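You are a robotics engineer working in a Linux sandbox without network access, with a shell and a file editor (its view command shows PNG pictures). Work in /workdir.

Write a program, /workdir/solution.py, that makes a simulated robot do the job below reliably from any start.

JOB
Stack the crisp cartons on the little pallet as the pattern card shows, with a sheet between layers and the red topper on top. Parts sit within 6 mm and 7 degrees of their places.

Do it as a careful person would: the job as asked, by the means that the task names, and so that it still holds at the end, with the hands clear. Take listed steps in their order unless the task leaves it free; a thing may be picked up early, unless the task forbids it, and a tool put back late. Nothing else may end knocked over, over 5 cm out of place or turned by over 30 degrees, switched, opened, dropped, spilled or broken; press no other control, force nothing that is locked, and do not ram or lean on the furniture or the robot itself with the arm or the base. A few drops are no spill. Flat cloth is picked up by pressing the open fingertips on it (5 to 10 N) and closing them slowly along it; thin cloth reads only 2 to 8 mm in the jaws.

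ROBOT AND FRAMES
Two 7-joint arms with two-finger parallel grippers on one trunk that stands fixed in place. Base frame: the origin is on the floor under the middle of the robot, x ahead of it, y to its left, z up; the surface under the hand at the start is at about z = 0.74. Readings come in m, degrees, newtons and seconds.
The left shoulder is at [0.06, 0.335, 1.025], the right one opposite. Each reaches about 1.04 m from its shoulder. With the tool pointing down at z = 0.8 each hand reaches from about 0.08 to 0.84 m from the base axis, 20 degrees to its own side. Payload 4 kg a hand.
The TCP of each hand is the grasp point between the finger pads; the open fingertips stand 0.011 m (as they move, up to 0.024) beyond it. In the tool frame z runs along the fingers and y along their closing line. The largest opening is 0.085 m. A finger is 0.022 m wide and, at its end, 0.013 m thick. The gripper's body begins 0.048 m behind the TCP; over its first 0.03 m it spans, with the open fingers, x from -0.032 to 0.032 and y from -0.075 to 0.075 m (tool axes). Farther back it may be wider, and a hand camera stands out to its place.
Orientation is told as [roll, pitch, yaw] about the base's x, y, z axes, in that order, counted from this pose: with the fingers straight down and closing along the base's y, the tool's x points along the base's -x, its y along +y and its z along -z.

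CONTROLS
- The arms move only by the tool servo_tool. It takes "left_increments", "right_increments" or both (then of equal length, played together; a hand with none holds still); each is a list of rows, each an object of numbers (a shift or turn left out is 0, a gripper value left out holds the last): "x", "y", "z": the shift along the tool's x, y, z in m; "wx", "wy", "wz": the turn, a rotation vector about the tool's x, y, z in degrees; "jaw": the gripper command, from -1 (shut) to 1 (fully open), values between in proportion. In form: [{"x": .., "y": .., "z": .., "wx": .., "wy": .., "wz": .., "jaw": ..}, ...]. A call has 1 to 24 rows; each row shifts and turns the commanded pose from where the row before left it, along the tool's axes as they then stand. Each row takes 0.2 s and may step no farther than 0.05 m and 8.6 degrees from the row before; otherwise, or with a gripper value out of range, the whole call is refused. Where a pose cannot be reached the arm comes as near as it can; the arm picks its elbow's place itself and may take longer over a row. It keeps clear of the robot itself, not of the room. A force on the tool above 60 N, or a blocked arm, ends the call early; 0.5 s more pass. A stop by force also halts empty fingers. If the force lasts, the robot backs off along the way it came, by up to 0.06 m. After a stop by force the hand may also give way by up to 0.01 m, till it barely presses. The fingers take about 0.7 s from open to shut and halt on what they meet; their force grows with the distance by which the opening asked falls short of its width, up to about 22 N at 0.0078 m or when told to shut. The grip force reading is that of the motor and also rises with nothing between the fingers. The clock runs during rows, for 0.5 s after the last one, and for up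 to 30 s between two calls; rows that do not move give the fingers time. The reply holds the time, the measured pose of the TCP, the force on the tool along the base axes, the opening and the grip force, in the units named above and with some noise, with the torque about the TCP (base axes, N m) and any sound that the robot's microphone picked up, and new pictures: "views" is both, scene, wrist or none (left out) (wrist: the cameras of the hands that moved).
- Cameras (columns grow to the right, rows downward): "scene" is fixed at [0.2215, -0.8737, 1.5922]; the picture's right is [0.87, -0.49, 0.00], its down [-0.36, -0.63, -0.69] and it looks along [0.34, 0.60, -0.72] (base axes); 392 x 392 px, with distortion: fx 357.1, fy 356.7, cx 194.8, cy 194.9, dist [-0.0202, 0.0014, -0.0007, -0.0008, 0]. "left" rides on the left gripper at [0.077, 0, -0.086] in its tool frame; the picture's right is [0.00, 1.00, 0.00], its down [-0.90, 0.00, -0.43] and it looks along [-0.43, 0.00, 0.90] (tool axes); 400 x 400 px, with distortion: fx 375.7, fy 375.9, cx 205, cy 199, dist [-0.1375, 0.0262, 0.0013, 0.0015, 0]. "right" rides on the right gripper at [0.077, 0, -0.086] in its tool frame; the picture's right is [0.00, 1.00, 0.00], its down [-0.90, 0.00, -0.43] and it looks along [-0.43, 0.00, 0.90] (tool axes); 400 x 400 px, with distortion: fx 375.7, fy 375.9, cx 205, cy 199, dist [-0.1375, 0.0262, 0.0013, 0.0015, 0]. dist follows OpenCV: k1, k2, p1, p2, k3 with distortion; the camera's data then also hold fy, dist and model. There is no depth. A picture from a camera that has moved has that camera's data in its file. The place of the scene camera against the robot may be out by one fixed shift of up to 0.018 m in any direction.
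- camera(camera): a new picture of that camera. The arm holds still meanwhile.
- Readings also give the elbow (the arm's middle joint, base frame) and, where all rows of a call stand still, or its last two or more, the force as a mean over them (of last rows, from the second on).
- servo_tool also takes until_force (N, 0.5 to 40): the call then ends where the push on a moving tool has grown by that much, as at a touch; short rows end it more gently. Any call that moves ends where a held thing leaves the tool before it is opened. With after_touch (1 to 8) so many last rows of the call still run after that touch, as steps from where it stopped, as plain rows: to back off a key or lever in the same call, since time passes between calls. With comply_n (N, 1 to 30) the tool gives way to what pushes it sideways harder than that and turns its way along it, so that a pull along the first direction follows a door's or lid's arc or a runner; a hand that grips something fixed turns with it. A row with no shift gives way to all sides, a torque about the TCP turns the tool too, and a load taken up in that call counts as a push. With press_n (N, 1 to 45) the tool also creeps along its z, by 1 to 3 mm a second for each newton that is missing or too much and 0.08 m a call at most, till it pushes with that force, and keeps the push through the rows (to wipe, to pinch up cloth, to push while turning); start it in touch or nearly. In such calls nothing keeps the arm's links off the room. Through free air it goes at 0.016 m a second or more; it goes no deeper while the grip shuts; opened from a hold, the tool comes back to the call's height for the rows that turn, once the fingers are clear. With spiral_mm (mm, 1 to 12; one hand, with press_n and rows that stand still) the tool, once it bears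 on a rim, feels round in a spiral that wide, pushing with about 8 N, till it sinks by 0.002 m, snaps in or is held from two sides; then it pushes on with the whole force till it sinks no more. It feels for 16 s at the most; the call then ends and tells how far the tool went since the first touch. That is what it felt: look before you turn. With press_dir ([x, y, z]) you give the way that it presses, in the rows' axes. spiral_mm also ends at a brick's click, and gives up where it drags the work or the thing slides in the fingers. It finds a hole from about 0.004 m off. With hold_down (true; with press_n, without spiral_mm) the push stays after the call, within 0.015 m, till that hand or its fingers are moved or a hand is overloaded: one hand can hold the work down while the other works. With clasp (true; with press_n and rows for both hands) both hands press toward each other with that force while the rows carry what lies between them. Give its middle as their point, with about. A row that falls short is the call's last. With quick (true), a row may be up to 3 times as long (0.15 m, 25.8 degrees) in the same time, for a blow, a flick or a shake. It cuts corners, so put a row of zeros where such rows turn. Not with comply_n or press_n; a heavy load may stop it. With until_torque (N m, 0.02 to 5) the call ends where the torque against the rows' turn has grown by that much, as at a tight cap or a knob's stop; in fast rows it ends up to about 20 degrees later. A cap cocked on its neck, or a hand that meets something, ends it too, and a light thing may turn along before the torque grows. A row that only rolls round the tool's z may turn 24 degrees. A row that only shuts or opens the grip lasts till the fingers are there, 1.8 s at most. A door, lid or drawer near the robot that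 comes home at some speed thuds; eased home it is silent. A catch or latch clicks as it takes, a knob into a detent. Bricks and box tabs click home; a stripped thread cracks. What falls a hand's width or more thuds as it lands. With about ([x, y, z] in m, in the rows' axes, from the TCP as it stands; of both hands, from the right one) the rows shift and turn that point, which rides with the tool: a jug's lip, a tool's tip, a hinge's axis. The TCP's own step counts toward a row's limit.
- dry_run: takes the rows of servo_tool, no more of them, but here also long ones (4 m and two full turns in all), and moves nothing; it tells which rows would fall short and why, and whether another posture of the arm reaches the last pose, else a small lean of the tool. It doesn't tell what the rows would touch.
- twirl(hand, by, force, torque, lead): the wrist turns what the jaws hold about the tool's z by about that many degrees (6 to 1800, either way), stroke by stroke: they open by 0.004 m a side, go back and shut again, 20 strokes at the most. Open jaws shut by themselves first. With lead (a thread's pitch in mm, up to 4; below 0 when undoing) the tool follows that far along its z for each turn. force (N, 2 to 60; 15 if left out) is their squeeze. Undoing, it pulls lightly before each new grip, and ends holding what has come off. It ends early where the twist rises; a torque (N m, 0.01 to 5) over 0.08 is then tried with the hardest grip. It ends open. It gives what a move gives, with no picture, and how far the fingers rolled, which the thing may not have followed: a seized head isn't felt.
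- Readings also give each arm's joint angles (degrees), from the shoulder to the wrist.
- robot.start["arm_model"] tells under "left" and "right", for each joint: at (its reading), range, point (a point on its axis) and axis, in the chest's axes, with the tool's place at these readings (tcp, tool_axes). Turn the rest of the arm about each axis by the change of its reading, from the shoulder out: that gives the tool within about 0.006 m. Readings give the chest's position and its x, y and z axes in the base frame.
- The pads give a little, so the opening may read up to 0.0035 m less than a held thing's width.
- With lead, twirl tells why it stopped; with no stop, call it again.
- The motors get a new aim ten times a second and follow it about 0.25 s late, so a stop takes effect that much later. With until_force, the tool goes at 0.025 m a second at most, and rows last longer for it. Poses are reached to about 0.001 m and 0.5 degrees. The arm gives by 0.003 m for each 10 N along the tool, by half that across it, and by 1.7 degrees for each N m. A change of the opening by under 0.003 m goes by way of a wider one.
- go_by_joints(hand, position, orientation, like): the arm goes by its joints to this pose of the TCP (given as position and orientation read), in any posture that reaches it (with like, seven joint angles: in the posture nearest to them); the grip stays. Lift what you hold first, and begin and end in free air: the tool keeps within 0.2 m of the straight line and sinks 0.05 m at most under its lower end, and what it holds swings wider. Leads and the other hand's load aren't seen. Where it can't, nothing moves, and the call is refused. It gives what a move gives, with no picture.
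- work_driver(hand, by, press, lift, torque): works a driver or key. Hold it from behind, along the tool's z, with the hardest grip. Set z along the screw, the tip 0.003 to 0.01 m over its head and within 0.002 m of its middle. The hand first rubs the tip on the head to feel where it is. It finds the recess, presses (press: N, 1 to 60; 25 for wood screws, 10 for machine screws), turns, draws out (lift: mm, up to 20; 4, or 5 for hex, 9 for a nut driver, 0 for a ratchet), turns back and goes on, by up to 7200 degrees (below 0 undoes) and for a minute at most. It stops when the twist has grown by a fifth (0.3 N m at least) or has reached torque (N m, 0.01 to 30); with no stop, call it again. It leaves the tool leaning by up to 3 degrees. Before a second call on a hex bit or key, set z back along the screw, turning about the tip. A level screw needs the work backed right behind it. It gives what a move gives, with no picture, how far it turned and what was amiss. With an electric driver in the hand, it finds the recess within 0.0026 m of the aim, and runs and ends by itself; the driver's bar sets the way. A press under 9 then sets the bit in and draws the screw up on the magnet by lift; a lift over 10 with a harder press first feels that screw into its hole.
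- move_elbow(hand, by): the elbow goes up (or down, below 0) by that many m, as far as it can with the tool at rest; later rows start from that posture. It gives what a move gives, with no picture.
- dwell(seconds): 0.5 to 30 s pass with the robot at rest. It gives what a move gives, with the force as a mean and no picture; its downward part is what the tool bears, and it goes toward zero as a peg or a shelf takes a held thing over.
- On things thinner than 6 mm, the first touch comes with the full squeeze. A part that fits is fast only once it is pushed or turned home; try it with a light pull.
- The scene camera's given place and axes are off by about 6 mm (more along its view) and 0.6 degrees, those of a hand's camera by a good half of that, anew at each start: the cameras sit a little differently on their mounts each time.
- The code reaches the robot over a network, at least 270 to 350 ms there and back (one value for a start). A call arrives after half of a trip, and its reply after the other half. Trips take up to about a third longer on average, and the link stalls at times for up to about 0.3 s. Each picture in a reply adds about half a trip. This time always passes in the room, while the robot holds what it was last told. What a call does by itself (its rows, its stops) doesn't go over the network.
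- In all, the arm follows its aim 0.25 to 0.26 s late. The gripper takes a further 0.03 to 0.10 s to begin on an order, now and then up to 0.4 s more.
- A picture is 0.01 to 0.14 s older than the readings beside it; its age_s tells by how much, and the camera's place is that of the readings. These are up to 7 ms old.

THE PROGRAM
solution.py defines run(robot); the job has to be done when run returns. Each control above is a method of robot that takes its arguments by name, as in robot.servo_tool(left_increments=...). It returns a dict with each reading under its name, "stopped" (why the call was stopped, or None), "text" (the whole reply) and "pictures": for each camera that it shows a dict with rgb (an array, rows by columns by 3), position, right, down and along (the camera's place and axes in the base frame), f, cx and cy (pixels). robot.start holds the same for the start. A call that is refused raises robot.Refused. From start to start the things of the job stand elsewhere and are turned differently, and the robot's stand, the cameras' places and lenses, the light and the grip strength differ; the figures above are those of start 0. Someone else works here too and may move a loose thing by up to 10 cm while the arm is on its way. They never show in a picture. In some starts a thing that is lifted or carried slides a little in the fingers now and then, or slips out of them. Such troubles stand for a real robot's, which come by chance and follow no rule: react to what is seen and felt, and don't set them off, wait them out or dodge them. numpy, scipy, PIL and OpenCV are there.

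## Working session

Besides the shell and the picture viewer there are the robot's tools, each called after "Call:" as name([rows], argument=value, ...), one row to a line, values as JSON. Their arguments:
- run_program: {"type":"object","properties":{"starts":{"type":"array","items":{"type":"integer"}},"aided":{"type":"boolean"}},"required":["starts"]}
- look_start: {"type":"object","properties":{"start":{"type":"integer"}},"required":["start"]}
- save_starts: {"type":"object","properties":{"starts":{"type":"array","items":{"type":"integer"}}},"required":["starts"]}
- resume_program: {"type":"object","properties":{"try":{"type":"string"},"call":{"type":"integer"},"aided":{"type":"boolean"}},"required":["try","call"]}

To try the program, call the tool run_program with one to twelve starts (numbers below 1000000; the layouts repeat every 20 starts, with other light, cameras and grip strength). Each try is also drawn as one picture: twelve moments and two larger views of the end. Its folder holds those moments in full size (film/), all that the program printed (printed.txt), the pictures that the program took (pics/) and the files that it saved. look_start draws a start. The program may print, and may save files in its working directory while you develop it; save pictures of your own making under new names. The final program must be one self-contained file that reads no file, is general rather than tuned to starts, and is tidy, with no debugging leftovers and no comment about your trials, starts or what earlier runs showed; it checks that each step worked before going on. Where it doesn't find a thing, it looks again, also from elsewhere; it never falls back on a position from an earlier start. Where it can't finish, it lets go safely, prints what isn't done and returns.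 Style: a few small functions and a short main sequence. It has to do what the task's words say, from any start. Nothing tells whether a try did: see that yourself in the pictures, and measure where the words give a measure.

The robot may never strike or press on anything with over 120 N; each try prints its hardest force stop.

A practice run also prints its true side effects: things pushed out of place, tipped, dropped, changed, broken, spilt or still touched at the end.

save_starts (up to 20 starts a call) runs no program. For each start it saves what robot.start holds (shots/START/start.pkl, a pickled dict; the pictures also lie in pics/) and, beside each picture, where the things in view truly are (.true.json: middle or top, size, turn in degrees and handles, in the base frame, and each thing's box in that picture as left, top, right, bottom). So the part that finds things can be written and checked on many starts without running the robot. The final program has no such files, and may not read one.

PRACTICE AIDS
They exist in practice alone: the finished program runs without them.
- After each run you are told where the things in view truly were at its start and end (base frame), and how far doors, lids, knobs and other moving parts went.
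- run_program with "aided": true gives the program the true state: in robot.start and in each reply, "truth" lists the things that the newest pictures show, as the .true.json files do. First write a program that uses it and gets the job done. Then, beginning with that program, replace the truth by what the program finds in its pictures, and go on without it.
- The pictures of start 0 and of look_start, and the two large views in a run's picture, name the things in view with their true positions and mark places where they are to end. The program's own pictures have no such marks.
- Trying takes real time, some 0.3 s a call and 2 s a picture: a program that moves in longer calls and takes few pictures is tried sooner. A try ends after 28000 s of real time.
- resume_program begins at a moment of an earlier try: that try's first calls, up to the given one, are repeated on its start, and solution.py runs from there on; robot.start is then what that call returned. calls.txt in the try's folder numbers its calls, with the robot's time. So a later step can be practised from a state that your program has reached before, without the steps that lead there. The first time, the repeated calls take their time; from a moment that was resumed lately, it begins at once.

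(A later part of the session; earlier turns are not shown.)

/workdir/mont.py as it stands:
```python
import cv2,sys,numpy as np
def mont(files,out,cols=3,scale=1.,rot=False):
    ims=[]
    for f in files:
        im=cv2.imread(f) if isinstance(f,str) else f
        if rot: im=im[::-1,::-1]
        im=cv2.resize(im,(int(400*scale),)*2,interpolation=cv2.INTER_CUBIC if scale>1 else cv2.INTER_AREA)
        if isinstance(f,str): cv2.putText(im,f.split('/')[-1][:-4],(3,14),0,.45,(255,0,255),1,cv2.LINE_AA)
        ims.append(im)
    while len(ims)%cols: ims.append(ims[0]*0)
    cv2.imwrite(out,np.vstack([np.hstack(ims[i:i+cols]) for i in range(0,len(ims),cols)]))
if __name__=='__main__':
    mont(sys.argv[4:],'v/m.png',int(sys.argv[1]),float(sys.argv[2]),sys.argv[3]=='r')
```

View /workdir/v/mishaps.png

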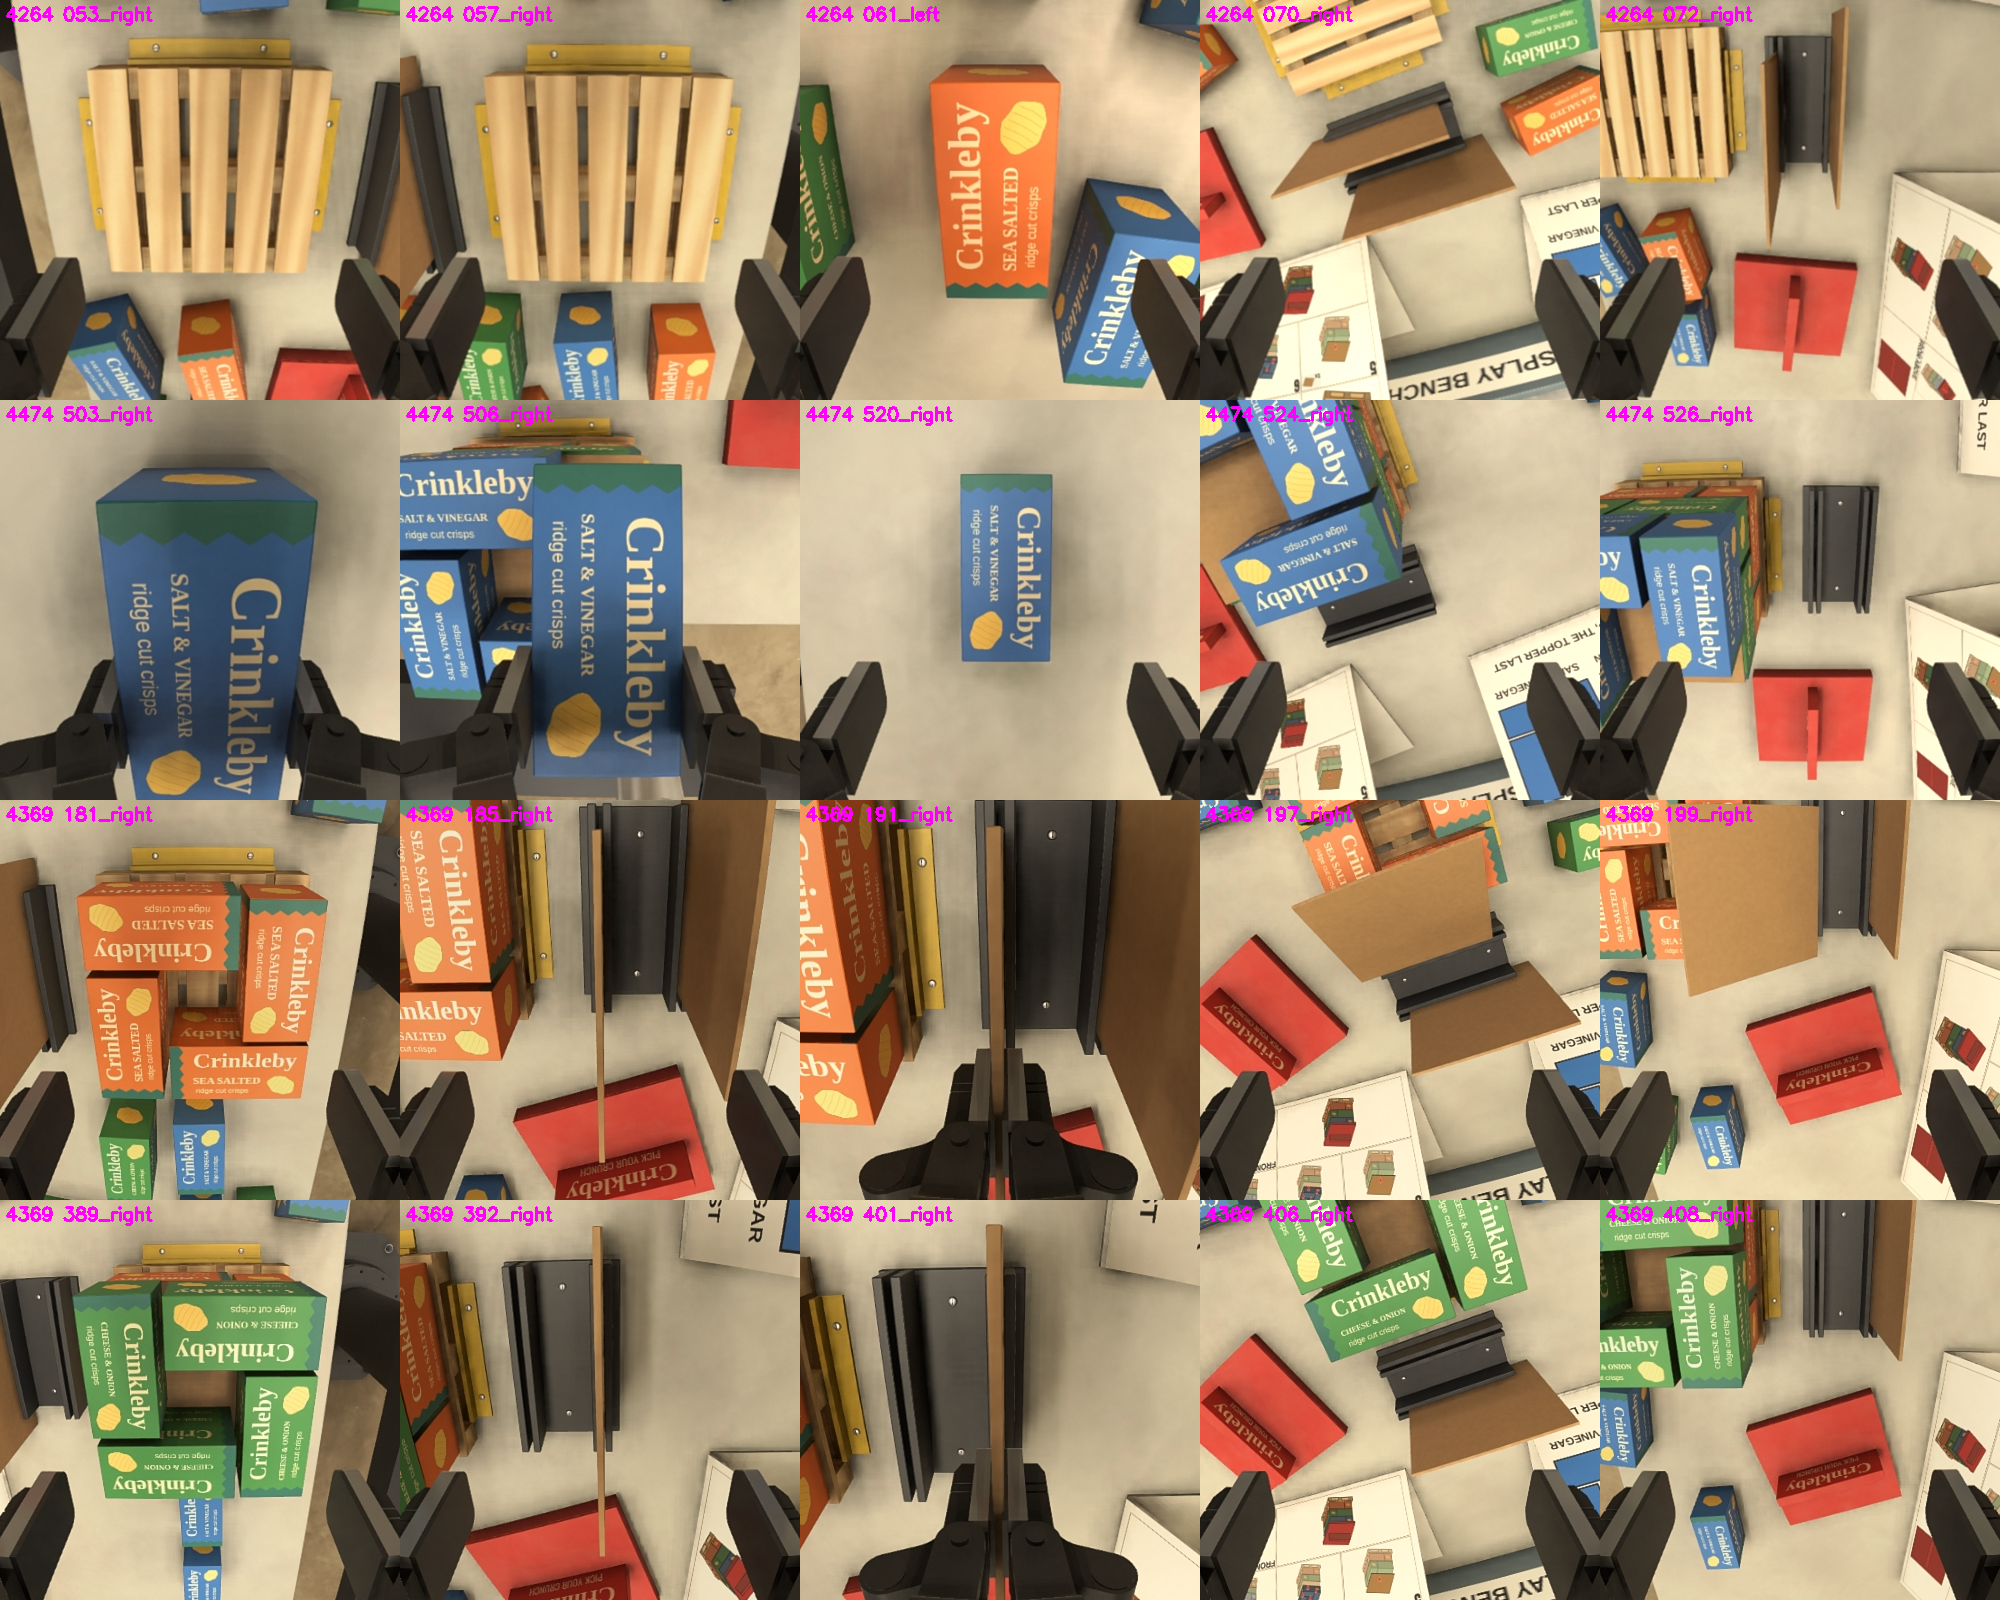

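View /workdir/v/mishaps2.png

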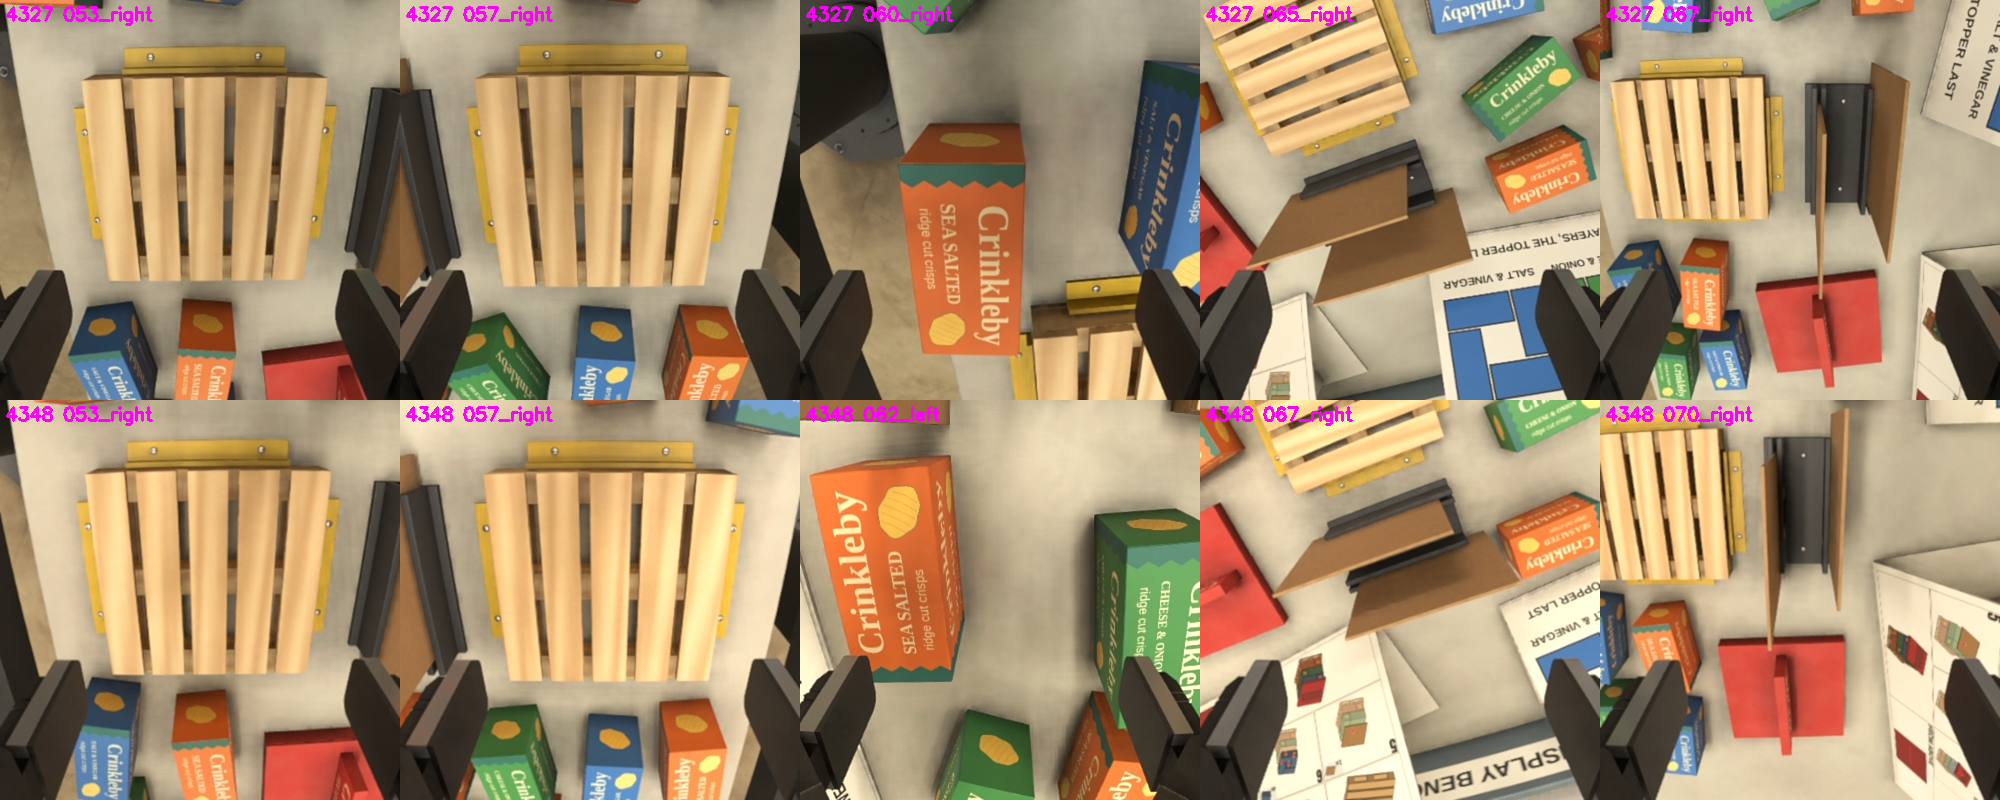

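```bash
cd /workdir; python3 - <<'E'
import glob,cv2,sys
sys.path.insert(0,'/workdir')
from mont import mont
ims=[]
for d in sorted(glob.glob('/workdir/runs/04[45]_*')):
    if d[-4:] in '4033 4096 4138 4180 4222 4243 4306 4327 4369 4411 4453 4495':
        im=cv2.resize(cv2.imread(sorted(glob.glob(d+'/film/*.png'))[-1]),(400,400))
        cv2.putText(im,d[-4:],(5,20),0,.6,(255,0,255),2); ims.append(im)
mont(ims,'/workdir/v/ends.png',4,1)
E
cat runs/04[45]_*/printed.txt | sort | uniq -c; grep -n -i -E "start[0-9]|trial run|debug|truth|open\(|pickle|imwrite" solution.py
```

```text
      1 Mishap: the blue part landed on something
      1 Mishap: the blue part wasn't gripped as meant
      1 Mishap: the fingers landed on something at the orange part
      1 Mishap: the green part isn't where it was
      1 Mishap: the green part wasn't gripped as meant
      2 Mishap: the orange part isn't where it was
      4 Mishap: the sheet part left the fingers
     24 The stack is complete.
```

View /workdir/v/ends.png

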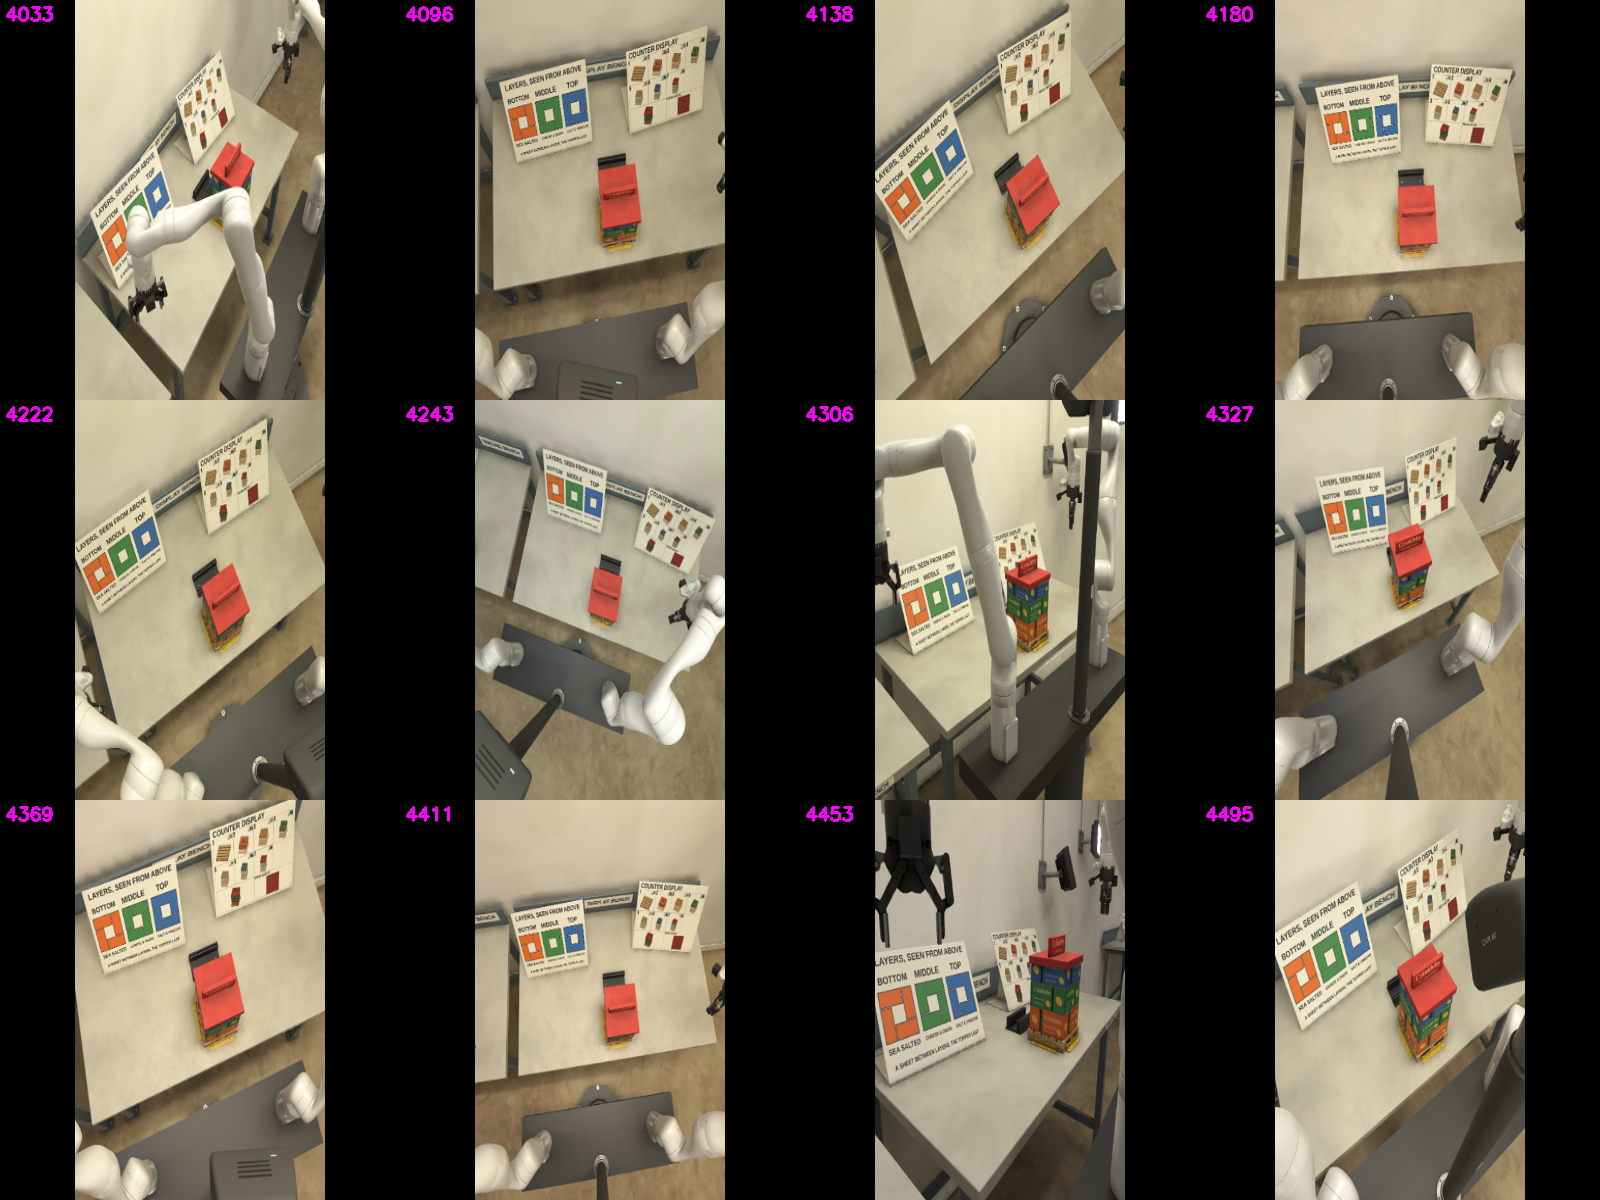

